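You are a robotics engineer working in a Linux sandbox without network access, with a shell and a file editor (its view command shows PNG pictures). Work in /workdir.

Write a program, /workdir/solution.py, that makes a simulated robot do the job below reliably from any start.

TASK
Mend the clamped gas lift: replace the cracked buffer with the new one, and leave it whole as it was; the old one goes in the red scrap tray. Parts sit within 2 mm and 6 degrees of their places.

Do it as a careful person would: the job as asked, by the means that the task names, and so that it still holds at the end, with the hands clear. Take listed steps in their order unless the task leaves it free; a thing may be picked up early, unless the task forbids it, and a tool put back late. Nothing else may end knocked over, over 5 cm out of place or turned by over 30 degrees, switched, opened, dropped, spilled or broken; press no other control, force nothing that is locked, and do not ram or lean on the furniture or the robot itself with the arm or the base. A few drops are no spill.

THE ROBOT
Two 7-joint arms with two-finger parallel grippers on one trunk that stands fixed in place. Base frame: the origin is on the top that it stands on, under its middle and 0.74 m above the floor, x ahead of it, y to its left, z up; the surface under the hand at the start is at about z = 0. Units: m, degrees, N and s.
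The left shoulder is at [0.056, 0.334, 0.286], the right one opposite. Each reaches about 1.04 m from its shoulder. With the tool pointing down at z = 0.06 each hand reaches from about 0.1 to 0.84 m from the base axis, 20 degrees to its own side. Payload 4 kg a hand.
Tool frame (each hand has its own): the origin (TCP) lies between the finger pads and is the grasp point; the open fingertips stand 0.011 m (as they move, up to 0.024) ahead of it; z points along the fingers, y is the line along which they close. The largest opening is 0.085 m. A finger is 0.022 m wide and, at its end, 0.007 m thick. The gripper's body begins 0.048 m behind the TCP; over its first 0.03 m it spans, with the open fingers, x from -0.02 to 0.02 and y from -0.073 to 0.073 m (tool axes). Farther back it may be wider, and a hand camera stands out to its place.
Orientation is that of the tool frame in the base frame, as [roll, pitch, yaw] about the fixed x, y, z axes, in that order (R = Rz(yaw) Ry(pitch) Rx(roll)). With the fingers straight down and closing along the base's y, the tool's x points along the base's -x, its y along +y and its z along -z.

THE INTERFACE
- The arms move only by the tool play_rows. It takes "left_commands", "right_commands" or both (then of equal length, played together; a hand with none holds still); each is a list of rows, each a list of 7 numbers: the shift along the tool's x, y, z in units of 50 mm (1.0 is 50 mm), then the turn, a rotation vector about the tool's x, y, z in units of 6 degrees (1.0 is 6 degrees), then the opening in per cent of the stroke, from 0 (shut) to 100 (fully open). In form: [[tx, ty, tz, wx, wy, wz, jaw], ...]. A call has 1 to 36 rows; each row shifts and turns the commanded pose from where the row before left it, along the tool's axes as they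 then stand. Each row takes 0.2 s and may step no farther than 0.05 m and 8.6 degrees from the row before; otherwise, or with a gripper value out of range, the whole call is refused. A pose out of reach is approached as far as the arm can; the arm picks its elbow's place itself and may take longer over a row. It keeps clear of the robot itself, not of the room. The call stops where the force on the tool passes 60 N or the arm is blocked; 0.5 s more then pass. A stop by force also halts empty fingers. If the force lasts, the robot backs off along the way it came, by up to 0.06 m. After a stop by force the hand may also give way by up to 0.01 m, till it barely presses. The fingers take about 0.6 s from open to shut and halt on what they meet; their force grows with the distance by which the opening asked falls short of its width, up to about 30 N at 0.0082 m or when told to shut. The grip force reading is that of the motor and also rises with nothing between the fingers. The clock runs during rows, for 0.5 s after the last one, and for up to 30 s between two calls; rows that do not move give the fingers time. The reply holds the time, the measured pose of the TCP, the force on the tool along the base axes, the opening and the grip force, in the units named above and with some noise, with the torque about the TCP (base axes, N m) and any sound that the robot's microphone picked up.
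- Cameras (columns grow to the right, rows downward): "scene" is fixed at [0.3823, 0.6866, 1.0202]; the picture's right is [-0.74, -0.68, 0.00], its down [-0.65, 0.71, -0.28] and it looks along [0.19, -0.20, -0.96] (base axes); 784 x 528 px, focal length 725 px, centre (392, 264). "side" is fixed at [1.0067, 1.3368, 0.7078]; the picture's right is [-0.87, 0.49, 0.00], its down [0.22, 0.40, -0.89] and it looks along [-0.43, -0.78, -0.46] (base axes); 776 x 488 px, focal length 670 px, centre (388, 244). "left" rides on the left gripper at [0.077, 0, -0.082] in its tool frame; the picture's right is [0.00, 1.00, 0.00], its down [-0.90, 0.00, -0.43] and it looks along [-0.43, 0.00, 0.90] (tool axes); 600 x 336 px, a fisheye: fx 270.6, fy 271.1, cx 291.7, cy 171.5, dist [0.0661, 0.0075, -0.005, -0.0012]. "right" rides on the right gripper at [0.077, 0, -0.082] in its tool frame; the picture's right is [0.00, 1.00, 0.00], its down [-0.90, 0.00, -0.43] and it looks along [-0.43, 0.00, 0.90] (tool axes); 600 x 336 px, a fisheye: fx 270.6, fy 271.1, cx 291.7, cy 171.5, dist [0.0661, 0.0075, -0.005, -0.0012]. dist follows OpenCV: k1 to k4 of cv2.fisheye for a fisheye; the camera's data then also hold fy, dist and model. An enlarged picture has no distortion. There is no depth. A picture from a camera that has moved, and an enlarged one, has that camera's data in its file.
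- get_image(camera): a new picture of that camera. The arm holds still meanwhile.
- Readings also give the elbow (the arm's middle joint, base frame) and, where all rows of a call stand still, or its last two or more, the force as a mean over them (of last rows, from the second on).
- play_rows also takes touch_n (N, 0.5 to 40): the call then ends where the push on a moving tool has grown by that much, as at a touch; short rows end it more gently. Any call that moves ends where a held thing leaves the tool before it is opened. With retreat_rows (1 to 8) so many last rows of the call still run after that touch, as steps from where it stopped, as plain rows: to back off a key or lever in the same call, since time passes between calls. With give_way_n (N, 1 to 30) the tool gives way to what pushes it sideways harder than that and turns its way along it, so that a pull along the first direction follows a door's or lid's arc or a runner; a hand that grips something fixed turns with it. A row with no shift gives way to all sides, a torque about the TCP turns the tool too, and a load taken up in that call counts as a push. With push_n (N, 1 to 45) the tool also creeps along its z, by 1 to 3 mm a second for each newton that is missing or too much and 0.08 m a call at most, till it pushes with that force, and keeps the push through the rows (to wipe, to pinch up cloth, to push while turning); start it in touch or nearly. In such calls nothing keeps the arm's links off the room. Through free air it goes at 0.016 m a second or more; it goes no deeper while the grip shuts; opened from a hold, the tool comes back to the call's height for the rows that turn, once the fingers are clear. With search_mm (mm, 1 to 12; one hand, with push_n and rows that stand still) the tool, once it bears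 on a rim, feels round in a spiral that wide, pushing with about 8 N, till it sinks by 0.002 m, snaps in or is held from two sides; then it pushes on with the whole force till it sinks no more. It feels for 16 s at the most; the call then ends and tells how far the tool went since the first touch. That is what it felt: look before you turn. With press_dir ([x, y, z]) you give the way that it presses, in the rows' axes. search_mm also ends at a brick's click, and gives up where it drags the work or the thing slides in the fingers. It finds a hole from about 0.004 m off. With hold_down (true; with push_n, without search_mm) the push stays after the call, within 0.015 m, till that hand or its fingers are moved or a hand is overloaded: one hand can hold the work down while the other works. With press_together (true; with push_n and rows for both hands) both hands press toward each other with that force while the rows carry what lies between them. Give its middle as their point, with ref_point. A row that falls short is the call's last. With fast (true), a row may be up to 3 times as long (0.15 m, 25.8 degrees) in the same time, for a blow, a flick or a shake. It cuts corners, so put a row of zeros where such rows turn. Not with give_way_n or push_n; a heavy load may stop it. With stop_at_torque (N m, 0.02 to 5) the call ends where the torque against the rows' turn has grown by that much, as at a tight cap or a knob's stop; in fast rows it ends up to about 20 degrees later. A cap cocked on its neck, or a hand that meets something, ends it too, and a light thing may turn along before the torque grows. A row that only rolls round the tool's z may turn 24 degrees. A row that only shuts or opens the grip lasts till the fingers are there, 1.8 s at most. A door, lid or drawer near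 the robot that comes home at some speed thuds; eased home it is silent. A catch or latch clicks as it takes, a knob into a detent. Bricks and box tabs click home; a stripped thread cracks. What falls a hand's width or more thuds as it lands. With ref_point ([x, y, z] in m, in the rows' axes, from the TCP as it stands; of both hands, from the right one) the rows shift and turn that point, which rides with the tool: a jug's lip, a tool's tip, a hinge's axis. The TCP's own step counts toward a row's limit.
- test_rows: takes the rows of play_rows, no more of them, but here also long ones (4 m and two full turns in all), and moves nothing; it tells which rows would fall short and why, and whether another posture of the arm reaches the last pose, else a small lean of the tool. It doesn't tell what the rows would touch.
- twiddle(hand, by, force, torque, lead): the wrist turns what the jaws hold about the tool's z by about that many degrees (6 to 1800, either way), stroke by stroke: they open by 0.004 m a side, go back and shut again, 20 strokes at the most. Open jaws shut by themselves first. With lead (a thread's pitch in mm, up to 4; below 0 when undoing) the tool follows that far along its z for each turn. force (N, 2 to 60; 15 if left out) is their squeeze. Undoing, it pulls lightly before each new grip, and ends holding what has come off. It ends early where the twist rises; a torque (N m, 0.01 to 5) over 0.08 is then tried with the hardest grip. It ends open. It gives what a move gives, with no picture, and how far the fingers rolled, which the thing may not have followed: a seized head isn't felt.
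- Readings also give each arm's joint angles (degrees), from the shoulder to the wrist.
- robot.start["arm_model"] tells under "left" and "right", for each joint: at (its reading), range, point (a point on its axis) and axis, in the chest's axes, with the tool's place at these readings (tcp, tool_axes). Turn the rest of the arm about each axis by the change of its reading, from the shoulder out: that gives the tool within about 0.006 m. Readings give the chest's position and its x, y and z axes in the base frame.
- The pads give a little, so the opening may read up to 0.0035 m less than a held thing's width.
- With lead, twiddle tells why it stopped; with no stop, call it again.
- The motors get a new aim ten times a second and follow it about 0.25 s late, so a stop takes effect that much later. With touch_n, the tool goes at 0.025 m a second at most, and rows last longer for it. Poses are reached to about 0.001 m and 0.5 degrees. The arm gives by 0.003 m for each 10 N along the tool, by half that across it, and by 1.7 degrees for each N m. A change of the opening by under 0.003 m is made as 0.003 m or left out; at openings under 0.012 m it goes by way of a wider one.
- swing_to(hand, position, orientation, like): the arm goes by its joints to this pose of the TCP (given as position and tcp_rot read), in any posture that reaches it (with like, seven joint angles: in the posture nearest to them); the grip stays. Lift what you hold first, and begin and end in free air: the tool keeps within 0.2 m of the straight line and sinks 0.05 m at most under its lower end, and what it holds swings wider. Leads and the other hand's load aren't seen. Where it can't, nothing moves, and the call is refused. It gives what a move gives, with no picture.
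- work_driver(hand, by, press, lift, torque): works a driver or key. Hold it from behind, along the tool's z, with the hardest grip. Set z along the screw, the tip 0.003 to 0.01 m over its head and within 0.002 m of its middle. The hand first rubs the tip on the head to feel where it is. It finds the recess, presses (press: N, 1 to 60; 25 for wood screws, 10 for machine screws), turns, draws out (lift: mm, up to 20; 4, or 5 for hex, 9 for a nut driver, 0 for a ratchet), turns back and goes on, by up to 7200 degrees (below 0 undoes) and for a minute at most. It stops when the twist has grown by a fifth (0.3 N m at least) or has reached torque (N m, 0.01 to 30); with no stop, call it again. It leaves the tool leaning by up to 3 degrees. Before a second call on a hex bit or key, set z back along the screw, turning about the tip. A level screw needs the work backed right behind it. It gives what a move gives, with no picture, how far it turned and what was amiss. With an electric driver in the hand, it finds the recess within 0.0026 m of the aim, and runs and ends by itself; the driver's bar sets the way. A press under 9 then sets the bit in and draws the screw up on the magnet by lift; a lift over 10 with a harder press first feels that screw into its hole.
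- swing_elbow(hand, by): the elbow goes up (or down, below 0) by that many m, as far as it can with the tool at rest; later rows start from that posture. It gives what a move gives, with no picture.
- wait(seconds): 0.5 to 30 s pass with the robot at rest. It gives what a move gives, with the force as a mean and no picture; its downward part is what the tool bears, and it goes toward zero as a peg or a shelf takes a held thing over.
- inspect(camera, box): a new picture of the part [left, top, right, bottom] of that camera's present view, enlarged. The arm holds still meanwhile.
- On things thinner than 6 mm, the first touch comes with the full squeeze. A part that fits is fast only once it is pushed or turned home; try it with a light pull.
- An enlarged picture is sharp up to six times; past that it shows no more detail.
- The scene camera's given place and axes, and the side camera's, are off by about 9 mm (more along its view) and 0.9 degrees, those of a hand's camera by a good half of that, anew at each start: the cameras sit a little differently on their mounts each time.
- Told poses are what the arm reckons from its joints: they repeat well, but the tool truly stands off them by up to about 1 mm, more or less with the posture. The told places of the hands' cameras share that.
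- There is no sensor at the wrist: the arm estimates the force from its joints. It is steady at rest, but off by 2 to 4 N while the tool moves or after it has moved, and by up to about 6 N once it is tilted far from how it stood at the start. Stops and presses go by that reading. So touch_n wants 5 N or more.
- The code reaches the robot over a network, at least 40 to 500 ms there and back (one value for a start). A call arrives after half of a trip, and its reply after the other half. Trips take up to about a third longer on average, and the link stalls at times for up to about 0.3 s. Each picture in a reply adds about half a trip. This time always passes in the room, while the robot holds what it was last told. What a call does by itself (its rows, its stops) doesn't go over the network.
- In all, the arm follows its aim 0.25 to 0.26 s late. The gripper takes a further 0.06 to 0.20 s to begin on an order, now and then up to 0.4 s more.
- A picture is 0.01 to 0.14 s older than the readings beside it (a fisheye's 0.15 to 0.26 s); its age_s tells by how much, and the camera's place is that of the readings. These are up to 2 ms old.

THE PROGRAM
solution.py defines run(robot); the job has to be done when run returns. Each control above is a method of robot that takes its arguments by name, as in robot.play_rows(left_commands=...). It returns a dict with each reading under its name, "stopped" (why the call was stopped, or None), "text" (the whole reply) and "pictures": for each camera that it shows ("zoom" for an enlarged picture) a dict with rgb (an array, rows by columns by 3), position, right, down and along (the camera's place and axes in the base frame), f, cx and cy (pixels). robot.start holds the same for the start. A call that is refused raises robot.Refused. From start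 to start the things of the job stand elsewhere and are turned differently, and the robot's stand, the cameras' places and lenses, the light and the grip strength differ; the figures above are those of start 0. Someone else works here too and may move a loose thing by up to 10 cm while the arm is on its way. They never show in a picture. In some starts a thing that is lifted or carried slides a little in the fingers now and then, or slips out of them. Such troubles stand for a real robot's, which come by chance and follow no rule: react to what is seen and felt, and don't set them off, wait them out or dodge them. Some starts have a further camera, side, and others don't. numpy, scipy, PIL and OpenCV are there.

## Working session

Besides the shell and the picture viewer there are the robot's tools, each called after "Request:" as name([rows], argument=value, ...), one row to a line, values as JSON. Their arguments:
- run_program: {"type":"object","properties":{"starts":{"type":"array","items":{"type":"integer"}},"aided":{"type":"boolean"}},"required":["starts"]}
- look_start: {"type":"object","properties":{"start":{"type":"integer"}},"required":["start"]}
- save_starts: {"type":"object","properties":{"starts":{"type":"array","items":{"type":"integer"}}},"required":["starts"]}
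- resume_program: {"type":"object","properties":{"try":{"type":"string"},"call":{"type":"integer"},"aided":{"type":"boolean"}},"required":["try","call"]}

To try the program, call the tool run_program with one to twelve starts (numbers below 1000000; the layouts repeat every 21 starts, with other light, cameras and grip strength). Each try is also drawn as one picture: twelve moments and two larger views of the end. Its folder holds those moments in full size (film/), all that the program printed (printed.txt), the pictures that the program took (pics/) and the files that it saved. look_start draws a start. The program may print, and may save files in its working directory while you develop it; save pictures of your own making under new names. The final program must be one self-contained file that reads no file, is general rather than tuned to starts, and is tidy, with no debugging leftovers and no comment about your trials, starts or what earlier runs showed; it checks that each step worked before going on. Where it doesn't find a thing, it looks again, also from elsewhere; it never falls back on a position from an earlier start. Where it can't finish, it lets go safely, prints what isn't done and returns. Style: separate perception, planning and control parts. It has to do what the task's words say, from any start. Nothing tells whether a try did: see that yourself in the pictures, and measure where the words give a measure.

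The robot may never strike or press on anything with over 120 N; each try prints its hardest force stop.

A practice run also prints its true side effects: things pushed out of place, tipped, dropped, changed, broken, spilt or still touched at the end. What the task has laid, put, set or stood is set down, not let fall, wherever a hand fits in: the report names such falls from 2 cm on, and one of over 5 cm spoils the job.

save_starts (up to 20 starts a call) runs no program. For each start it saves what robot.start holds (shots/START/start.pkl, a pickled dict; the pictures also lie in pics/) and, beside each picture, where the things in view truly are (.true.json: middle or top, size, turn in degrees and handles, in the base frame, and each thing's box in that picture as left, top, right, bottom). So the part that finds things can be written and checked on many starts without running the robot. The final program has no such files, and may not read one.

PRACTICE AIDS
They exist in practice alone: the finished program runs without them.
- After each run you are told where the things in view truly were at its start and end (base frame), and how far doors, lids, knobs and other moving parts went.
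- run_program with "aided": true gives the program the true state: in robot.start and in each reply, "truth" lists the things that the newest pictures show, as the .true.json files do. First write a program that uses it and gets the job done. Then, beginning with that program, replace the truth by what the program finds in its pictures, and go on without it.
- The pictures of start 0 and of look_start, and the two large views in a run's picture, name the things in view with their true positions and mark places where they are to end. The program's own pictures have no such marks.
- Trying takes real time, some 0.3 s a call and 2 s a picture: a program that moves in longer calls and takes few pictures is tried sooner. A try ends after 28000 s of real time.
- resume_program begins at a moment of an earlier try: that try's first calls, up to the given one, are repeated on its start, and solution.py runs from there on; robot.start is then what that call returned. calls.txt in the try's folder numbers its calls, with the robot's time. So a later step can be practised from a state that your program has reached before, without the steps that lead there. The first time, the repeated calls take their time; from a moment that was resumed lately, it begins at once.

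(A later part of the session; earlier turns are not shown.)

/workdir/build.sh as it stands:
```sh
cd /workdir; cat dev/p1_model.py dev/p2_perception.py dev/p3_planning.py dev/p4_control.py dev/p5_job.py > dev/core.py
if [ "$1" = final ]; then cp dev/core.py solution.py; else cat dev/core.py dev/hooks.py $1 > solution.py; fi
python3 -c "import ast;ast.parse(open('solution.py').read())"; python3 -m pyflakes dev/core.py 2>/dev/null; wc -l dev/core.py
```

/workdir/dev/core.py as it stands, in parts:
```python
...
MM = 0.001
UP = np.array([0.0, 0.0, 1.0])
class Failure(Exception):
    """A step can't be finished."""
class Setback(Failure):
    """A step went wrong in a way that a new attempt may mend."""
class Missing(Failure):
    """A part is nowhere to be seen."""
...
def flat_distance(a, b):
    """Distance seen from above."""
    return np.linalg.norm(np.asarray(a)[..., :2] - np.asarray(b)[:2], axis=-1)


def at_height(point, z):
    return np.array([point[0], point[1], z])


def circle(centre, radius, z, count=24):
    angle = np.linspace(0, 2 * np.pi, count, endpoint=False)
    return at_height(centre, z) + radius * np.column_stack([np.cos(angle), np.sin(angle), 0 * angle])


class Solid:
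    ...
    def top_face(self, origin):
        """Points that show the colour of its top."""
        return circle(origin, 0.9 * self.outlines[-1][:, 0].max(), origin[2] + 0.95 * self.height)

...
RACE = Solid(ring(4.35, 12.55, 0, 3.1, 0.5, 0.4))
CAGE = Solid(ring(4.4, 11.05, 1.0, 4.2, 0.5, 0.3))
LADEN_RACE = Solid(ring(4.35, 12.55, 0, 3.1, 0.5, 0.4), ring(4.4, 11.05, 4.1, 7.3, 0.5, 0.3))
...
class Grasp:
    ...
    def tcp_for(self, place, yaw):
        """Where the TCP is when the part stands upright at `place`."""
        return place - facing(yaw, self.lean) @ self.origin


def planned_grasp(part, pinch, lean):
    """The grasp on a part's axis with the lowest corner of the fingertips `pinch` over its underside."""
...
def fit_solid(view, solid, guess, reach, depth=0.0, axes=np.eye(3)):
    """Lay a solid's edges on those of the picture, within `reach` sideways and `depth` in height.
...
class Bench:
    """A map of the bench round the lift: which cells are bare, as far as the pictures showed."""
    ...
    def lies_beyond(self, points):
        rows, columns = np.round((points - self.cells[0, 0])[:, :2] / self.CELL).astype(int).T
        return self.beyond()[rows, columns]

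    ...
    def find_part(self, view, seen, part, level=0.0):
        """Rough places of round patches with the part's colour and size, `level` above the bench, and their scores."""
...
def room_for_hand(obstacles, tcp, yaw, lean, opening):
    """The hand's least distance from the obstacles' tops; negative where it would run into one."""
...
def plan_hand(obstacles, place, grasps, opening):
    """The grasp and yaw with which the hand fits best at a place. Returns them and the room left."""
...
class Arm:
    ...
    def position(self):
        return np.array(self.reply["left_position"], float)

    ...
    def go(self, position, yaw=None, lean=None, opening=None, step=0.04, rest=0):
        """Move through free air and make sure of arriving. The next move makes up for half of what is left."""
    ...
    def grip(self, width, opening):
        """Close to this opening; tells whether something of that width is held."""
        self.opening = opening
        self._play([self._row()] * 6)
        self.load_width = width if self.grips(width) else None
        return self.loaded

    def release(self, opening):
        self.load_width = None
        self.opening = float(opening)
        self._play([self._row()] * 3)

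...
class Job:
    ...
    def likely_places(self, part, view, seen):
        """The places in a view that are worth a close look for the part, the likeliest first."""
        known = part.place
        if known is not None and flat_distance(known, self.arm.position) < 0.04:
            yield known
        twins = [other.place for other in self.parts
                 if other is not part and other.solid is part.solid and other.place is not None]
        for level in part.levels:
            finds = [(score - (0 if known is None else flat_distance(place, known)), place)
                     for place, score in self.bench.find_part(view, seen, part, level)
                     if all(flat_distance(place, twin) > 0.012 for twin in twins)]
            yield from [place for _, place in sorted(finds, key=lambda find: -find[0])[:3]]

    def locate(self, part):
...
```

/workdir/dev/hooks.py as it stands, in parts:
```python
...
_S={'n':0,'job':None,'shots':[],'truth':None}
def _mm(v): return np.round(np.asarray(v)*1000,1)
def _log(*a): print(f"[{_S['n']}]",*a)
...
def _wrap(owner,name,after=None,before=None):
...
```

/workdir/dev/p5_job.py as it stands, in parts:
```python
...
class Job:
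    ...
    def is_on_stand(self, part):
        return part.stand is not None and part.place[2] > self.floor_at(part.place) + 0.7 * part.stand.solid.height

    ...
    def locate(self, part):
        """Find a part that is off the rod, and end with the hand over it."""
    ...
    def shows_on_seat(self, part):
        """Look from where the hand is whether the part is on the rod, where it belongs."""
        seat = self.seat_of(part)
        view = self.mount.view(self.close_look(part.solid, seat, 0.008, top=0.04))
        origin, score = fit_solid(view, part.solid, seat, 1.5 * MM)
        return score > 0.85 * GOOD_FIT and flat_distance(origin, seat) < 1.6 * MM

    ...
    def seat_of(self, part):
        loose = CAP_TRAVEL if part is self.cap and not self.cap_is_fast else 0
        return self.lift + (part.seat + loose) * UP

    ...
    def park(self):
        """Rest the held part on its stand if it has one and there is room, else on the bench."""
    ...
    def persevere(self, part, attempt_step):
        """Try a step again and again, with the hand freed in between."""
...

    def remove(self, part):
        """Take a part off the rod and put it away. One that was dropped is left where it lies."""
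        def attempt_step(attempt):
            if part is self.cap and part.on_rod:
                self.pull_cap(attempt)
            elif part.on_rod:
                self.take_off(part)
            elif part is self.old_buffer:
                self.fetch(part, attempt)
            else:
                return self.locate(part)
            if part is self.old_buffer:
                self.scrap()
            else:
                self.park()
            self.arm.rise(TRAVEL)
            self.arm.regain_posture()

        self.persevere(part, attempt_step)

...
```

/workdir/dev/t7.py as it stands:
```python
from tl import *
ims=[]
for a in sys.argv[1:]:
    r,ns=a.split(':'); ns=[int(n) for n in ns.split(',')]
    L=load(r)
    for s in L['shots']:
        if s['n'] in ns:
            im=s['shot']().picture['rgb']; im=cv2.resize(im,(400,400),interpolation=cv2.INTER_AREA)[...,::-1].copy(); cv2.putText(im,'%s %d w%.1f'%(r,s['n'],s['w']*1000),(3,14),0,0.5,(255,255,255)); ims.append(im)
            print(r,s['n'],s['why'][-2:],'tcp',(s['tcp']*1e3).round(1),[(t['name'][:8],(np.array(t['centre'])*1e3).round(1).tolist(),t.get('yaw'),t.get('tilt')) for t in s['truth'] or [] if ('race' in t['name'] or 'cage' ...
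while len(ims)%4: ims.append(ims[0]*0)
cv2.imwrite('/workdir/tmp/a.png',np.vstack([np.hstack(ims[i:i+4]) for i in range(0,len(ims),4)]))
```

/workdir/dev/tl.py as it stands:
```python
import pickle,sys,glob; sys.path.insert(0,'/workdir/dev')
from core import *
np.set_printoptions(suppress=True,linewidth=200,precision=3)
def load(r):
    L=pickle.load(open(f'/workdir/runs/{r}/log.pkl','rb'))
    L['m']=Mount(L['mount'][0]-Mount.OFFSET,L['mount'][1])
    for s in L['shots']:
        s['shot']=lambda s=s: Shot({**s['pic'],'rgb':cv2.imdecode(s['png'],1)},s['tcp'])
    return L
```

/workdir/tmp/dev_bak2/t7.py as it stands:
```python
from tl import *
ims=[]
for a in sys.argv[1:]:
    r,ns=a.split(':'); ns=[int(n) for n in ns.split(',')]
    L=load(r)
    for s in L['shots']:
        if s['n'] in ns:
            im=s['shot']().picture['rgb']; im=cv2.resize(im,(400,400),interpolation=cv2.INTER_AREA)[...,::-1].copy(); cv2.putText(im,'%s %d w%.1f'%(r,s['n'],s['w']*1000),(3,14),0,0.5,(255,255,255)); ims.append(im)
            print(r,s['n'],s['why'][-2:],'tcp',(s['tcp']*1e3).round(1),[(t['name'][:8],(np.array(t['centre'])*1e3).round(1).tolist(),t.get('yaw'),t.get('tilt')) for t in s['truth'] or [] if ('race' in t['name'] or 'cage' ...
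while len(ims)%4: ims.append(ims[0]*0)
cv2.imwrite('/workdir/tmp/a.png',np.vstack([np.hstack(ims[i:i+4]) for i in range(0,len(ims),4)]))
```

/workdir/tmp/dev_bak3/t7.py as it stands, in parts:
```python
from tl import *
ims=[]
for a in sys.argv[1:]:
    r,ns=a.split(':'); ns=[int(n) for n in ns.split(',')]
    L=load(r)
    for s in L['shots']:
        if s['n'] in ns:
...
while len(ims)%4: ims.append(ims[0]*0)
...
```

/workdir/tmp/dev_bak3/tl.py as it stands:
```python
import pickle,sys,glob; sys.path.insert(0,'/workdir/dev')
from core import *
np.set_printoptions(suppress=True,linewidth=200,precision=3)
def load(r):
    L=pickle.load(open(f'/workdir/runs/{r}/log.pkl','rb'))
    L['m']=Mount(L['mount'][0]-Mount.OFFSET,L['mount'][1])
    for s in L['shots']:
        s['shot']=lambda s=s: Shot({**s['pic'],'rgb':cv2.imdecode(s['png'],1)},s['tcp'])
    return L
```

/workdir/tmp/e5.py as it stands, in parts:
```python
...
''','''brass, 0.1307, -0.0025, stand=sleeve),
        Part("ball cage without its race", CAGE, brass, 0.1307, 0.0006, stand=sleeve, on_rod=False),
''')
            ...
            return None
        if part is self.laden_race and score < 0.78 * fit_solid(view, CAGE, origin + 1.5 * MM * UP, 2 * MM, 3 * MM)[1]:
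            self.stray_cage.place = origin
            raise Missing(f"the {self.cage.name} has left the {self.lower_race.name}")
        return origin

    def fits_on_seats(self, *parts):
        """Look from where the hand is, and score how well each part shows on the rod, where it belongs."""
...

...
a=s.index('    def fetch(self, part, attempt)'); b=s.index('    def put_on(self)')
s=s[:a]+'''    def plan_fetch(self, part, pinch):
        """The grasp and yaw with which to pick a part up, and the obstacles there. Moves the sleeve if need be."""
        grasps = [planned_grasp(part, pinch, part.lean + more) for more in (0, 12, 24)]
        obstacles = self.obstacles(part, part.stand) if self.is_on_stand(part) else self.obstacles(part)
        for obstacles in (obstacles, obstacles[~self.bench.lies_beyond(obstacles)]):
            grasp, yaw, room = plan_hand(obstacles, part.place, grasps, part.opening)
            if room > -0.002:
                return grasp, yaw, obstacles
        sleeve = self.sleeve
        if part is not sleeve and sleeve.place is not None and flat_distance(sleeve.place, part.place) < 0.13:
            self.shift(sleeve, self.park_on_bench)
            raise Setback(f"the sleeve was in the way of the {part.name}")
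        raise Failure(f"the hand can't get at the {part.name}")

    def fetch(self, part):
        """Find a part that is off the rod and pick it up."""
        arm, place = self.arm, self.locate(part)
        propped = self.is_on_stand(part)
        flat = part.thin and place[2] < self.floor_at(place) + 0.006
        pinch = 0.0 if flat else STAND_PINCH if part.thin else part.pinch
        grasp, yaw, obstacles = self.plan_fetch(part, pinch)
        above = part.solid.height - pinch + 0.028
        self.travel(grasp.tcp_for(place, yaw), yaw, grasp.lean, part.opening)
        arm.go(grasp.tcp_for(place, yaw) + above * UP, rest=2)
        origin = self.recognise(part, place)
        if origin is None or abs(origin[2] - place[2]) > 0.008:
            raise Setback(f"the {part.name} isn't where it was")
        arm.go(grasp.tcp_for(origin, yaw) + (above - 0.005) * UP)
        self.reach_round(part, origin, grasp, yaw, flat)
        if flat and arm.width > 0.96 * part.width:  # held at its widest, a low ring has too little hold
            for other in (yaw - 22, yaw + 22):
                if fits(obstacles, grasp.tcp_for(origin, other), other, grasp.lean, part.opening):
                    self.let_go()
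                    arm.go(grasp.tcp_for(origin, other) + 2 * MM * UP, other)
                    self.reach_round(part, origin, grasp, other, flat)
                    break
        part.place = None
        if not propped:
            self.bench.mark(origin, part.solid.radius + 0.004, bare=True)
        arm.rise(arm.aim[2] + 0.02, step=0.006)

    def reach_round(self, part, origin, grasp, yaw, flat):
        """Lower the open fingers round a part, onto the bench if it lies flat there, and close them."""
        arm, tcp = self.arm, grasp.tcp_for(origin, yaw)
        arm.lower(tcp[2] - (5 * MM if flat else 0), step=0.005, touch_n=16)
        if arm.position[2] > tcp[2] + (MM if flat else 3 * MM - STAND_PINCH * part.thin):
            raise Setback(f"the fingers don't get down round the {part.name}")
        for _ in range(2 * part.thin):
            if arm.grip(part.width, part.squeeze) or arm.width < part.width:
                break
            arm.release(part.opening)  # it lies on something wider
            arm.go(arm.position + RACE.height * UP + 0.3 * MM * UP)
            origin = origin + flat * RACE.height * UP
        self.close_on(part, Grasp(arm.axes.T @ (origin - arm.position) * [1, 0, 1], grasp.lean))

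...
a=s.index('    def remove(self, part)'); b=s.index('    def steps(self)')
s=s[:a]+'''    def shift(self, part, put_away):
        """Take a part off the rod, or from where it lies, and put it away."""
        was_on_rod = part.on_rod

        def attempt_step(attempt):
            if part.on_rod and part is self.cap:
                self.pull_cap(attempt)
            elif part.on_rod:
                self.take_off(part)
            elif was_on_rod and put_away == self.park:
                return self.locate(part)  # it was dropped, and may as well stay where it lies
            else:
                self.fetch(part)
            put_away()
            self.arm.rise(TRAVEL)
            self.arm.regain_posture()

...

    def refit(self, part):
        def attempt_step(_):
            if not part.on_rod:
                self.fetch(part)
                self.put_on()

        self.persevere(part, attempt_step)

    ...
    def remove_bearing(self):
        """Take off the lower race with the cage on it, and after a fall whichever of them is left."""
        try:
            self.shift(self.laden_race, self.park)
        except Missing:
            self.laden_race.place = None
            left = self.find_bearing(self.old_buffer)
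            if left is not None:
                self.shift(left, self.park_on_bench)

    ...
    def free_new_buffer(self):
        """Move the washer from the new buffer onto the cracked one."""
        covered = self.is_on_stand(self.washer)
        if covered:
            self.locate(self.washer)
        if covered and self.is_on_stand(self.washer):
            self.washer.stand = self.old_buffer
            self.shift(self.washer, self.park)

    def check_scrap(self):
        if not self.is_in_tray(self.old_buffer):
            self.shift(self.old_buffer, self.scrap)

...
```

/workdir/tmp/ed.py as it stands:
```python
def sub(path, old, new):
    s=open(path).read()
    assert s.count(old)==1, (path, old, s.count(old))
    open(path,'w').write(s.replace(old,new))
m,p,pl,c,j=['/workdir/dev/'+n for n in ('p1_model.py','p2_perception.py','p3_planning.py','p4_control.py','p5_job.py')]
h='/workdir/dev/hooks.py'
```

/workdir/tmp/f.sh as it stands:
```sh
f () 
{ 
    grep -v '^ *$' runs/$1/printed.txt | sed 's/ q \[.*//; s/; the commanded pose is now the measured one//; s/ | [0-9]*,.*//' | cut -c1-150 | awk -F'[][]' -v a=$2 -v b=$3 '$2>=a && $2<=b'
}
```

```bash
cd /workdir/tmp; python3 - <<'E'
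s=open('e5.py').read()
s=s.replace('''        for _ in range(2 * part.thin):
            if arm.grip(part.width, part.squeeze) or arm.width < part.width:
                break
            arm.release(part.opening)  # it lies on something wider
            arm.go(arm.position + RACE.height * UP + 0.3 * MM * UP)
            origin = origin + flat * RACE.height * UP
''','''        for _ in range(4 if part.thin else 0):
            if arm.grip(part.width, part.squeeze) or arm.width < part.width:
                break
            arm.release(part.opening)  # it lies on something wider
            arm.go(at_height(arm.aim, arm.position[2] + 1.7 * MM))
''')
s=s.replace('''    def shift(self, part, put_away):
        """Take a part off the rod, or from where it lies, and put it away."""
        was_on_rod = part.on_rod

        def''','''    def shift(self, part, put_away, may_stay=False):
        """Take a part off the rod, or from where it lies unless it may stay there, and put it away."""
        def''')
s=s.replace('''            elif was_on_rod and put_away == self.park:
                return self.locate(part)  # it was dropped, and may as well stay where it lies
''','''            elif may_stay:
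                return self.locate(part)
''')
s=s.replace('''    def refit(self, part):''','''    def remove(self, part):
        """Take a part off the rod. One that is dropped may as well stay where it lies."""
        self.shift(part, self.park, may_stay=True)

    def refit(self, part):''')
s=s.replace("self.shift(self.laden_race, self.park)","self.remove(self.laden_race)")
a=s.index('''        covered = self.is_on_stand(self.washer)'''); b=s.index('    def check_scrap')
s=s[:a]+'''        washer, buffer = self.washer, self.new_buffer

        def attempt_step(_):
            if buffer.place is not None and flat_distance(self.locate(washer), buffer.place) < 0.022:
                self.fetch(washer)
                washer.stand = self.old_buffer
                self.park()

        self.persevere(washer, attempt_step)

'''+s[b:]
s+='''
sub(j,"if not self.shows_on_seat(self.cage):","if self.fits_on_seats(self.cage)[0] < SEATED_FIT:")
sub(p,"GOOD_FIT = 0.36\\n","GOOD_FIT = 0.36\\nSEATED_FIT = 0.3\\n")
sub(j,"""        if not arm.grip(part.width, part.squeeze) or (not part.soft and arm.width < 0.895 * part.width):
""","""        holds = arm.loaded or arm.grip(part.width, part.squeeze)
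        if not holds or (not part.soft and arm.width < 0.895 * part.width):
""")
sub(j,"""self.as_one_or_singly, self.remove, self.cage, self.lower_race),""","self.remove_bearing),")
sub(j,"""self.as_one_or_singly, self.refit, self.lower_race, self.cage),""","self.refit_bearing),")
sub(j,"""scrap tray", self.remove, self.old_buffer),""","""scrap tray", self.shift, self.old_buffer, self.scrap),""")
sub(j,"""            keep_from += [place for place in (self.new_buffer.place, self.tray and self.tray.middle)
                          if place is not None]
""","""            places = [other.place for other in self.parts] + [self.tray and self.tray.middle]
            keep_from += [place for place in places if place is not None]
""")
sub(h,"""_wrap(Job,'shows_on_seat',lambda r,j,p:_log('  seat',p.name,r,_mm(_S['fits'][-1][0]-j.seat_of(p))[:2],'%.2f'%_S['fits'][-1][1]))""",
"""_wrap(Job,'fits_on_seats',lambda r,j,*ps:_log('  seat',*['%s %s %s %.2f;'%(p.name[:20],'ok' if s>SEATED_FIT else 'no' if len(ps)>1 else 'False',_mm(f[0]-j.seat_of(p))[:2],f[1]) for p,s,f in zip(ps,r,_S['fits'][-len(ps):])]))""")
sub(h,"'recover','reach_round')","'recover','reach_round','plan_fetch')")
'''
open('e5.py','w').write(s)
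E
python3 e5.py; cd ..; sh build.sh dev/x2.py; grep -n 'STAND_PINCH' dev/p5_job.py
```

```text
1521 dev/core.py
387:        pinch = 0.0 if flat else STAND_PINCH if part.thin else part.pinch
413:        if arm.position[2] > tcp[2] + (MM if flat else 3 * MM - STAND_PINCH * part.thin):
438:                if -2 * MM < arm.position[2] - seat < (2 * MM - STAND_PINCH if part.thin else 2 * MM):
```

Request:
run_program(starts=[5,6,17,1,4,8], aided=true)

```text
start 5: the program ran to its end; ended at 505 s after 296 calls; force stops 0; side effects: none; picture: runs/059_start5/film.png
truly, at the start (base frame, m): new buffer middle [0.48, 0.482, 0.008], turned 168.0 degrees; outer sleeve middle [0.708, 0.508, 0.094], turned -135.0 degrees; copper washer middle [0.708, 0.508, 0.153], turned -135.0 degrees; retaining cap middle [0.708, 0.508, 0.163], turned -135.0 degrees; scrap tray top [0.582, 0.401, 0.004], turned -130.0 degrees; red scrap tray middle [0.582, 0.401, 0.013], turned -130.0 degrees
truly, at the end (base frame, m): new buffer middle [0.708, 0.509, 0.123], turned 28.0 degrees; bearing race middle [0.478, 0.334, 0.002], turned -120.0 degrees; ball cage middle [0.526, 0.499, 0.003], turned -25.0 degrees; bearing race middle [0.567, 0.535, 0.016], turned -127.0 degrees; outer sleeve middle [0.418, 0.242, 0.058], turned -171.0 degrees; copper washer middle [0.552, 0.432, 0.026], turned 159.0 degrees; retaining cap middle [0.568, 0.535, 0.007], turned 141.0 degrees; cracked buffer middle [0.582, 0.398, 0.012], turned -157.0 degrees; scrap tray top [0.582, 0.401, 0.004], turned -130.0 degrees; red scrap tray middle [0.582, 0.401, 0.013], turned -130.0 degrees; leaflet middle [0.686, 0.275, 0.133], turned -135.0 degrees

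start 6: the program ran to its end; ended at 501 s after 305 calls; force stops 0; side effects: none; picture: runs/059_start6/film.png
truly, at the start (base frame, m): new buffer middle [0.645, 0.654, 0.008], turned 101.0 degrees; outer sleeve middle [0.708, 0.508, 0.094], turned -135.0 degrees; copper washer middle [0.708, 0.508, 0.153], turned -135.0 degrees; retaining cap middle [0.708, 0.508, 0.163], turned -135.0 degrees; scrap tray top [0.474, 0.346, 0.004], turned -135.0 degrees; red scrap tray middle [0.474, 0.346, 0.013], turned -135.0 degrees
truly, at the end (base frame, m): new buffer middle [0.708, 0.509, 0.123], turned -166.0 degrees; bearing race middle [0.642, 0.529, 0.002], turned -137.0 degrees; ball cage middle [0.644, 0.533, 0.006], turned -134.0 degrees; bearing race middle [0.609, 0.405, 0.016], turned -142.0 degrees; outer sleeve middle [0.561, 0.537, 0.058], turned -129.0 degrees; copper washer middle [0.544, 0.453, 0.001], turned 50.0 degrees; retaining cap middle [0.61, 0.405, 0.007], turned -128.0 degrees; cracked buffer middle [0.476, 0.344, 0.012], turned -163.0 degrees; scrap tray top [0.474, 0.346, 0.004], turned -135.0 degrees; red scrap tray middle [0.474, 0.346, 0.013], turned -135.0 degrees; leaflet middle [0.727, 0.286, 0.133], turned -132.0 degrees

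start 17: the program ran to its end; ended at 364 s after 235 calls; force stops 0; side effects: none; picture: runs/059_start17/film.png
truly, at the start (base frame, m): new buffer middle [0.592, 0.596, 0.008], turned 101.0 degrees; outer sleeve middle [0.708, 0.508, 0.094], turned -135.0 degrees; copper washer middle [0.708, 0.508, 0.153], turned -135.0 degrees; retaining cap middle [0.708, 0.508, 0.163], turned -135.0 degrees; scrap tray top [0.594, 0.376, 0.004], turned -130.0 degrees
truly, at the end (base frame, m): new buffer middle [0.708, 0.508, 0.123], turned -30.0 degrees; bearing race middle [0.592, 0.41, 0.006], turned -127.0 degrees; ball cage middle [0.597, 0.422, 0.009], turned 52.0 degrees; bearing race middle [0.569, 0.539, 0.016], turned -130.0 degrees; outer sleeve middle [0.424, 0.297, 0.058], turned -156.0 degrees; copper washer middle [0.593, 0.375, 0.02], turned -175.0 degrees; retaining cap middle [0.569, 0.539, 0.007], turned 141.0 degrees; cracked buffer middle [0.594, 0.374, 0.012], turned -146.0 degrees; scrap tray top [0.594, 0.376, 0.004], turned -130.0 degrees; red scrap tray middle [0.594, 0.376, 0.013], turned -130.0 degrees; leaflet middle [0.756, 0.289, 0.133], turned -132.0 degrees

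start 1: the program ran to its end; ended at 550 s after 386 calls; force stops 0; side effects: none; picture: runs/059_start1/film.png
truly, at the start (base frame, m): new buffer middle [0.617, 0.452, 0.008], turned -166.0 degrees; outer sleeve middle [0.708, 0.508, 0.094], turned -135.0 degrees; copper washer middle [0.708, 0.508, 0.153], turned -135.0 degrees; retaining cap middle [0.708, 0.508, 0.163], turned -135.0 degrees; scrap tray top [0.47, 0.406, 0.004], turned 114.0 degrees; red scrap tray middle [0.47, 0.406, 0.013], turned 114.0 degrees
truly, at the end (base frame, m): new buffer middle [0.708, 0.508, 0.123], turned -74.0 degrees; bearing race middle [0.738, 0.586, 0.002], turned -117.0 degrees; ball cage middle [0.604, 0.412, 0.003], turned -126.0 degrees; bearing race middle [0.574, 0.552, 0.016], turned -127.0 degrees; outer sleeve middle [0.491, 0.267, 0.058], turned -166.0 degrees; copper washer middle [0.47, 0.406, 0.02], turned 85.0 degrees; retaining cap middle [0.575, 0.551, 0.007], turned 142.0 degrees; cracked buffer middle [0.471, 0.405, 0.012], turned 85.0 degrees; scrap tray top [0.47, 0.406, 0.004], turned 114.0 degrees; red scrap tray middle [0.47, 0.406, 0.013], turned 114.0 degrees; leaflet middle [0.684, 0.235, 0.133], turned -130.0 degrees

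start 4: the program ran to its end; ended at 414 s after 262 calls; force stops 0; side effects: none; picture: runs/059_start4/film.png
truly, at the start (base frame, m): new buffer middle [0.596, 0.522, 0.008], turned 144.0 degrees; outer sleeve middle [0.673, 0.473, 0.094], turned -135.0 degrees; copper washer middle [0.673, 0.473, 0.153], turned -135.0 degrees; retaining cap middle [0.673, 0.473, 0.163], turned -135.0 degrees; scrap tray top [0.438, 0.391, 0.004], turned -153.0 degrees; red scrap tray middle [0.438, 0.391, 0.013], turned -153.0 degrees; leaflet middle [0.641, 0.214, 0.133], turned -139.0 degrees
truly, at the end (base frame, m): new buffer middle [0.673, 0.473, 0.123], turned 31.0 degrees; bearing race middle [0.56, 0.353, 0.002], turned -148.0 degrees; ball cage middle [0.62, 0.325, 0.011], turned 15.0 degrees; bearing race middle [0.586, 0.391, 0.002], turned -180.0 degrees; outer sleeve middle [0.466, 0.28, 0.058], turned -155.0 degrees; copper washer middle [0.652, 0.58, 0.001], turned 154.0 degrees; retaining cap middle [0.566, 0.376, 0.007], turned -129.0 degrees; cracked buffer middle [0.438, 0.391, 0.012], turned 161.0 degrees; scrap tray top [0.438, 0.391, 0.004], turned -153.0 degrees; red scrap tray middle [0.438, 0.391, 0.013], turned -153.0 degrees; leaflet middle [0.641, 0.214, 0.133], turned -139.0 degrees

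start 8: the program ran to its end; ended at 574 s after 396 calls; force stops 0; side effects: none; picture: runs/059_start8/film.png
truly, at the start (base frame, m): new buffer middle [0.604, 0.38, 0.008], turned 131.0 degrees; outer sleeve middle [0.708, 0.508, 0.094], turned -135.0 degrees; copper washer middle [0.708, 0.508, 0.153], turned -135.0 degrees; retaining cap middle [0.708, 0.508, 0.163], turned -135.0 degrees; scrap tray top [0.513, 0.479, 0.004], turned 55.0 degrees; red scrap tray middle [0.513, 0.479, 0.013], turned 55.0 degrees; leaflet middle [0.744, 0.269, 0.133], turned -134.0 degrees
truly, at the end (base frame, m): new buffer middle [0.708, 0.508, 0.123], turned -162.0 degrees; bearing race middle [0.452, 0.317, 0.012], turned 30.0 degrees; ball cage middle [0.622, 0.588, 0.01], turned 84.0 degrees; bearing race middle [0.561, 0.326, 0.016], turned -152.0 degrees; outer sleeve middle [0.424, 0.29, 0.058], turned -158.0 degrees; copper washer middle [0.513, 0.479, 0.02], turned -162.0 degrees; retaining cap middle [0.561, 0.325, 0.007], turned 163.0 degrees; cracked buffer middle [0.514, 0.478, 0.012], turned -147.0 degrees; scrap tray top [0.514, 0.479, 0.004], turned 55.0 degrees; red scrap tray middle [0.514, 0.479, 0.013], turned 55.0 degrees; leaflet middle [0.744, 0.269, 0.133], turned -134.0 degrees
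```

```bash
cd /workdir; cat > ov.sh <<'E'
for r in runs/$1*; do echo $r; grep -E 'INJECT|SETBACK|REFUS|False|calls|Stop|could|Trace|Error' $r/printed.txt | grep -v -E 'injected|ledge False' | sed 's/ q \[.*//; s/lower race with the ball cage/PAIR/g; s/ aim \[[^]]*\]//; s/bearing r/r/g; s/ball cage/cage/g' | cut -c1-${2:-170} | head -${3:-14}; done
E
sh ov.sh 059 170 12; grep -h '  seat ' runs/059_start8/printed.txt | cut -c1-200
```

```text
runs/059_start1
[180] INJECT PAIR [620.  411.  207.9] [('r', [579, 364, 2], 0), ('cage', [580, 365, 6], 0), ('r', [574, 552, 16], 0)]
[197] SETBACK in move : it left the fingers p [710.5 508.2 206.5] w 0.0204
[200]   seat lower race with the  False [-2.1 -0.3] 0.38;
[324] SETBACK in close_on : the fingers didn't close on the lower race p [605.9 409.9  24. ] w 0.0348
[336] SETBACK in close_on : the fingers didn't close on the lower race p [605.9 410.1  24. ] w 0.0352
[348] SETBACK in close_on : the fingers didn't close on the lower race p [606.1 410.   23.8] w 0.0348
[360] SETBACK in close_on : the fingers didn't close on the lower race p [605.2 410.7  24. ] w 0.0348
[372] SETBACK in close_on : the fingers didn't close on the lower race p [605.9 410.7  24.2] w 0.0352
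[384] SETBACK in close_on : the fingers didn't close on the lower race p [605.9 411.4  23.8] w 0.0348
Stopped: lower race: the fingers didn't close on the lower race. Not done: fit the lower race and the cage; fit the upper race; fit the sleeve; fit the copper washer; fit
calls 386 pics 150 cpu 47 real 820
runs/059_start17
[101] INJECT PAIR [566.7 395.  207.3] [('r', [591, 410, 6], 180), ('cage', [596, 422, 9], 15), ('r', [569, 539, 16], 0)]
Stopped: the hand can't get at the cage without its race. Not done: fit the lower race and the cage; fit the upper race; fit the sleeve; fit the copper washer; fit the ca
calls 235 pics 89 cpu 28 real 560
runs/059_start4
[54] INJECT copper washer [627.4 511.7 206.7] [('copper wa', [652, 580, 1], 0)]
[87] INJECT upper race [623.2 418.6 207.1] [('r', [672, 473, 133], 0), ('cage', [672, 473, 137], 0), ('r', [586, 391, 2], 0)]
[169] INJECT PAIR [570.3 377.3 206.6] [('r', [560, 353, 2], 0), ('cage', [620, 325, 11], 121), ('r', [586, 391, 2], 0)]
Stopped: the cage without its race wasn't found. Not done: fit the lower race and the cage; fit the upper race; fit the sleeve; fit the copper washer; fit the cap; press 
calls 262 pics 116 cpu 30 real 605
runs/059_start5
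[135] INJECT copper washer [562.7 423.8 206.2] [('copper wa', [552, 432, 26], 0)]
[178] INJECT PAIR [527.4 372.7 206.4] [('r', [477, 333, 2], 0), ('cage', [478, 333, 6], 0), ('r', [567, 535, 16], 0)]
[204] SETBACK in plan_fetch : the sleeve was in the way of the PAIR p [417.4 242.1 207.2] w 0.07
[257] SETBACK in close_on : the fingers didn't close on the lower race p [528.1 499.   24. ] w 0.0348
[266] SETBACK in fetch : the lower race isn't where it was p [525.3 498.7  55.2] w 0.0352
[273] SETBACK in fetch : the lower race isn't where it was p [525.8 498.6  55.1] w 0.0348
[280] SETBACK in fetch : the lower race isn't where it was p [525.5 498.3  55.6] w 0.0348
[287] SETBACK in fetch : the lower race isn't where it was p [525.  498.2  55.4] w 0.0352
[294] SETBACK in fetch : the lower race isn't where it was p [525.3 498.1  54.9] w 0.0348
Stopped: lower race: the lower race isn't where it was. Not done: fit the lower race and the cage; fit the upper race; fit the sleeve; fit the copper washer; fit the cap;
calls 296 pics 82 cpu 21 real 699
runs/059_start6
[96] INJECT PAIR [619.1 531.1 207.3] [('r', [642, 529, 2], 0), ('cage', [644, 533, 6], 0), ('r', [609, 405, 16], 0)]
[137] INJECT copper washer [516.4 394.3 206.6] [('copper wa', [544, 453, 1], 0)]
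[199] SETBACK in plan_fetch : the sleeve was in the way of the cage without its race p [560.2 536.3 265.2] w 0.0699
[220] SETBACK in plan_fetch : the sleeve was in the way of the cage without its race p [559.9 535.5 208. ] w 0.0699
[241] SETBACK in plan_fetch : the sleeve was in the way of the cage without its race p [559.9 535.4 207.3] w 0.0699
[262] SETBACK in plan_fetch : the sleeve was in the way of the cage without its race p [559.6 536.  207.8] w 0.0699
[283] SETBACK in plan_fetch : the sleeve was in the way of the cage without its race p [560.4 535.8 208.1] w 0.0699
[304] SETBACK in plan_fetch : the sleeve was in the way of the cage without its race p [560.6 536.8 207.3] w 0.0699
Stopped: cage without its race: the sleeve was in the way of the cage without its race. Not done: fit the lower race and the cage; fit the upper race; fit the sleeve; fit
calls 305 pics 79 cpu 20 real 691
runs/059_start8
[100] INJECT PAIR [644.6 455.9 207.1] [('r', [452, 317, 12], 90), ('cage', [622, 588, 10], 90), ('r', [561, 326, 16], 0)]
Stopped: the cage without its race wasn't found. Not done: fit the lower race and the cage; fit the upper race; fit the sleeve; fit the copper washer; fit the cap; press 
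calls 396 pics 232 cpu 74 real 853
[81]   seat ball cage ok [0.3 0.3] 0.47;
[198]   seat lower race with the  no [-0.6 -0.5] 0.14; lower race no [-2.2 -0.6] 0.23; ball cage without it no [-3.2  0.1] 0.29; cracked buffer ok [0. 0.] 0.52;
[261]   seat new buffer ok [-0.2  0. ] 0.58;
[331]   seat lower race with the  no [-2.1 -0.5] 0.17; lower race no [-2.  -0.3] 0.28; ball cage without it no [-3.   0.4] 0.34; new buffer ok [0.  0.2] 0.58;
```

```bash
cd /workdir; . tmp/f.sh; f 059_start5 204 266 | sed 's/lower race with the ball cage/PAIR/; s/ball cage without its race/STRAY/' | cut -c1-135 | grep -v ledge | head -24; echo; f 059_start1 186 200 | cut -c1-135;  f 059_start1 300 322 | grep -v None | cut -c1-135; cd dev; python3 t7.py 059_start5:208,251,254 059_start1:200,318 059_start6:104 059_start17:106,107 >/dev/null
```

```text
[204] SETBACK in plan_fetch : the sleeve was in the way of the PAIR p [417.4 242.1 207.2] aim [417.3 242.8 207. ] w 0.07
[204] RECOVER PAIR
[207]   seen PAIR [476.7 332.7   0.1] -> [477.2 333.1   0.1] [0.64, 0.15, 0.71] [0.37, -0.98, -0.42] | yaw -36 lean 15 room 1
[213]   seat lower race with the  no [-0.3  0.6] 0.16; lower race no [-2.5 -0.3] 0.27; ball cage without it no [-1.8  0.8] 0.22; new bu
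[216]   seen STRAY [477.9 333.1   0.1] -> [477.6 332.4   0.1] [0.7, 0.22] [0.39, -1.1, -0.36] | yaw -187 lean 0 room 11
[219]   seen STRAY [477.6 332.4   0.1] -> [476.  333.6   0.1] [0.59, 0.0] [0.27, -0.89, 0.12] | yaw -187 lean 0 room 11
[225] grip STRAY w 20.4 ask 18.3 g 18.3 z 26.8 settle 
[234]   set [526.1 494.2   0.1] yaw -93 lean 0 room 11
[238]   seen lower race [746.1 734.2   0.1] -> None [0.18, 0.12, 0.2] [0.29, -0.47, -0.08]
[239]   seen lower race [718.1 550.2   0.1] -> None [0.2, 0.15, 0.23] [0.02, -0.27, -0.64] | yaw -93 lean 0 room 11
[240]   seen lower race [708.1 696.2   0.1] -> None [0.15, 0.14, 0.16] [0.3, -0.45, -0.15] | yaw -93 lean 0 room 11
[241]   seen lower race [746.1 764.2 115. ] -> None [0.2, 0.19, 0.2] [0.25, -0.31, -0.53] |  / 746,764:0.43 686,534:0.40 706,652:0.37 6
[242]   seen lower race [686.1 534.2 115. ] -> None [0.12, 0.15, 0.16] [0.04, -0.28, -0.62] | yaw -93 lean 0 room 11
[243]   seen lower race [706.1 652.2 115. ] -> None [0.18, 0.13, 0.2] [0.3, -0.47, -0.12] | yaw -93 lean 0 room 11
[246]   seen lower race [524.1 496.2   0.1] -> [526.3 496.4   0.1] [0.52, 0.21] [0.07, -0.11, -0.31]
[249]   seen lower race [526.3 496.4   0.1] -> [526.4 497.1   0.1] [0.46, 0.13] [0.07, -0.13, -0.39] | yaw -93 lean 0 room 11
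[252]   seen lower race [526.4 497.1   0.1] -> [526.9 497.9   0.1] [0.36, 0.0, 0.61] [0.4, -1.18, -0.44] | yaw -3 lean 0 room 10
[257] SETBACK in close_on : the fingers didn't close on the lower race p [528.1 499.   24. ] aim [526.9 497.9  19.2] w 0.0348
[257] RECOVER lower race
[260]    ! swing_to p [527.1 498.5 264.8] F [-1.5, -0.6, -0.5] w 0.0352
[263]   seen lower race [526.4 497.1   0.1] -> [525.7 498.1   0.1] [0.46, 0.13] [0.06, -0.11, -0.39] | yaw -3 lean 0 room 10
[266]   seen lower race [525.7 498.1   0.1] -> None [0.35, 0.0, 0.57] [0.4, -1.18, -0.47] | yaw -3 lean 0 room 11
[266] SETBACK in fetch : the lower race isn't where it was p [525.3 498.7  55.2] aim [525.7 498.1  55.3] w 0.0352
[266] RECOVER lower race

[188]   seen lower race with the ball cage [579.2 365.1   0.2] -> [579.1 364.7   0.2] [0.57, 0.16, 0.68] [0.35, -0.83, -0.34] | yaw -31
[191]   seen lower race with the ball cage [579.1 364.7   0.2] -> [579.9 364.5   0.2] [0.51, 0.11, 0.64] [0.16, -0.22, -0.28] | yaw -19
[194] grip lower race with the ball cage w 23.1 ask 20.8 g 17.1 z 23.8 settle 
[197]    ! play_rows heard: thud p [710.5 508.2 206.5] F [-0.5, 0.7, 1.2] w 0.0204
[197] SETBACK in move : it left the fingers p [710.5 508.2 206.5] aim [709.9 508.1 207. ] w 0.0204
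[197] RECOVER lower race with the ball cage
[200]   seat lower race with the  False [-2.1 -0.3] 0.38;
[301] grip ball cage without its race w 20.4 ask 18.3 g 17.1 z 155.6 settle [0.1 0.  0.1]/2
[309]   set [604.2 410.3   0.2] yaw -14 lean 0 room 12
[313]   seen lower race [602.2 410.3   0.2] -> [604.3 411.    0.2] [0.5, 0.16] [0.12, -0.2, -0.37]
[316]   seen lower race [604.3 411.    0.2] -> [603.7 410.4   0.2] [0.47, 0.13] [0.06, -0.1, -0.32] | yaw -14 lean 0 room 12
[319]   seen lower race [603.7 410.4   0.2] -> [604.6 410.2   0.2] [0.37, 0.14, 0.6] [0.4, -1.12, -0.25] | yaw -14 lean 0 room 12
```

View /workdir/tmp/a.png

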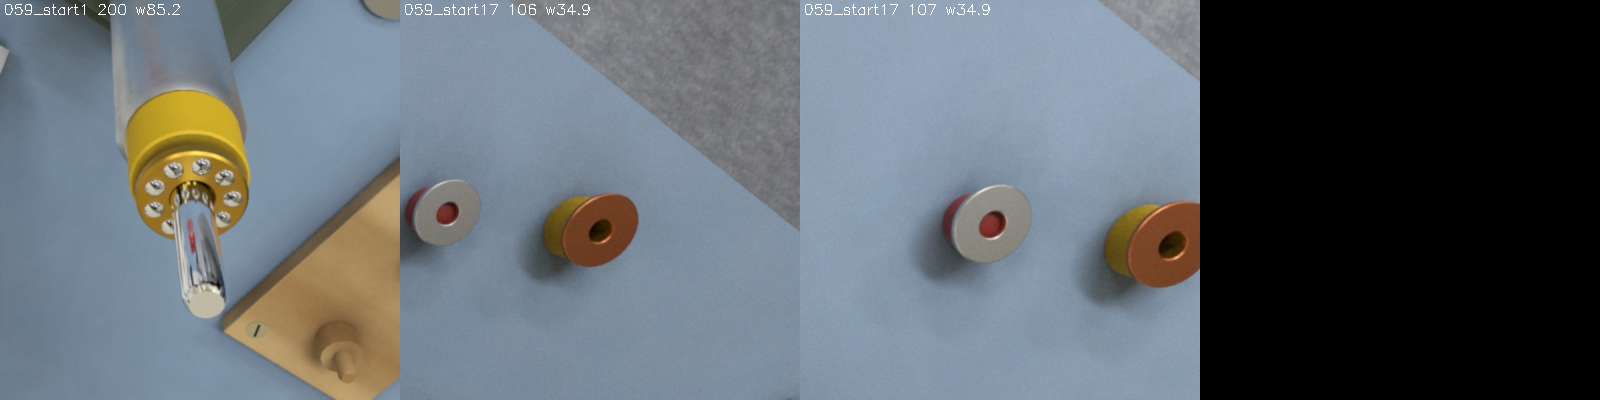

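```bash
cd /workdir/tmp; cat > e6.py <<'E'
from ed import *
sub(j,'''        if part is self.laden_race and score < 0.78 * fit_solid(view, CAGE, origin + 1.5 * MM * UP, 2 * MM, 3 * MM)[1]:
            self.stray_cage.place = origin
            raise Missing(f"the {self.cage.name} has left the {self.lower_race.name}")
        return origin
''','''        if solid in (RACE, LADEN_RACE) and 0.8 * fit_solid(view, CAGE, origin + MM * UP, 3 * MM, 3 * MM)[1] > score:
            if part is self.laden_race:
                self.stray_cage.place = origin
                raise Missing(f"the {self.cage.name} has left the {self.lower_race.name}")
            return None
        return origin
''')
sub(m,'''        return circle(origin, 0.9 * self.outlines[-1][:, 0].max(), origin[2] + 0.95 * self.height)''',
'''        radius = np.clip(0.0099, 0.79 * self.radius, 0.9 * self.radius)  # clear of the cage's balls
        return circle(origin, radius, origin[2] + 0.95 * self.height)''')
s=open(j).read()
a=s.index('    def plan_fetch(self'); b=s.index('    def fetch(self, part)')
s=s[:a]+'''    def plan_fetch(self, part, pinch):
        """The grasp and yaw with which to pick a part up, and the obstacles there.

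        Where room is short, the fingers may feel their way past low things, and the sleeve is moved.
        """
        grasps = [planned_grasp(part, pinch, part.lean + more) for more in (0, 12, 24)]
        obstacles = self.obstacles(part, part.stand) if self.is_on_stand(part) else self.obstacles(part)
        grasp, yaw, room = plan_hand(obstacles, part.place, grasps, part.opening)
        if room > -0.002:
            return grasp, yaw, obstacles
        obstacles = obstacles[~self.bench.lies_beyond(obstacles)]
        grasp, yaw, _ = plan_hand(obstacles, part.place, grasps, part.opening)
        if grasp is not None:
            def touches(things):
                return room_for_hand(things, grasp.tcp_for(part.place, yaw), yaw, grasp.lean, part.opening) < -0.002

            tall = obstacles[obstacles[:, 2] > self.bench.z + Bench.LOW + MM]
            if not touches(tall):
                return grasp, yaw, obstacles
            if part is not self.sleeve and touches(tall[flat_distance(tall, self.lift) > 0.03]):
                self.shift(self.sleeve, self.park_on_bench)
                raise Setback(f"the sleeve was in the way of the {part.name}")
        raise Failure(f"the hand can't get at the {part.name}")

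'''+s[b:]
open(j,'w').write(s)
sub(j,'''        twins = [other.place for other in self.parts
                 if other is not part and other.solid is part.solid and other.place is not None]
        for level in part.levels:
            finds = [(score - (0 if known is None else flat_distance(place, known)), place)
                     for place, score in self.bench.find_part(view, seen, part, level)
                     if all(flat_distance(place, twin) > 0.012 for twin in twins)]
            yield from [place for _, place in sorted(finds, key=lambda find: -find[0])[:3]]
''','''        others = [other for other in self.parts if other not in (part, part.stand) and other.place is not None]
        for level in part.levels:
            finds = []
            for place, score in self.bench.find_part(view, seen, part, level):
                there = [other.solid for other in others if flat_distance(place, other.place) < 0.012]
                if part.solid not in there:
                    finds.append((score - 0.3 * len(there) - (0 if known is None else flat_distance(place, known)), place))
            yield from [place for _, place in sorted(finds, key=lambda find: -find[0])[:3]]
''')
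E
python3 e6.py; cd ..; sh build.sh; grep -c . ov.sh
```

```text
1535 dev/core.py
1
```

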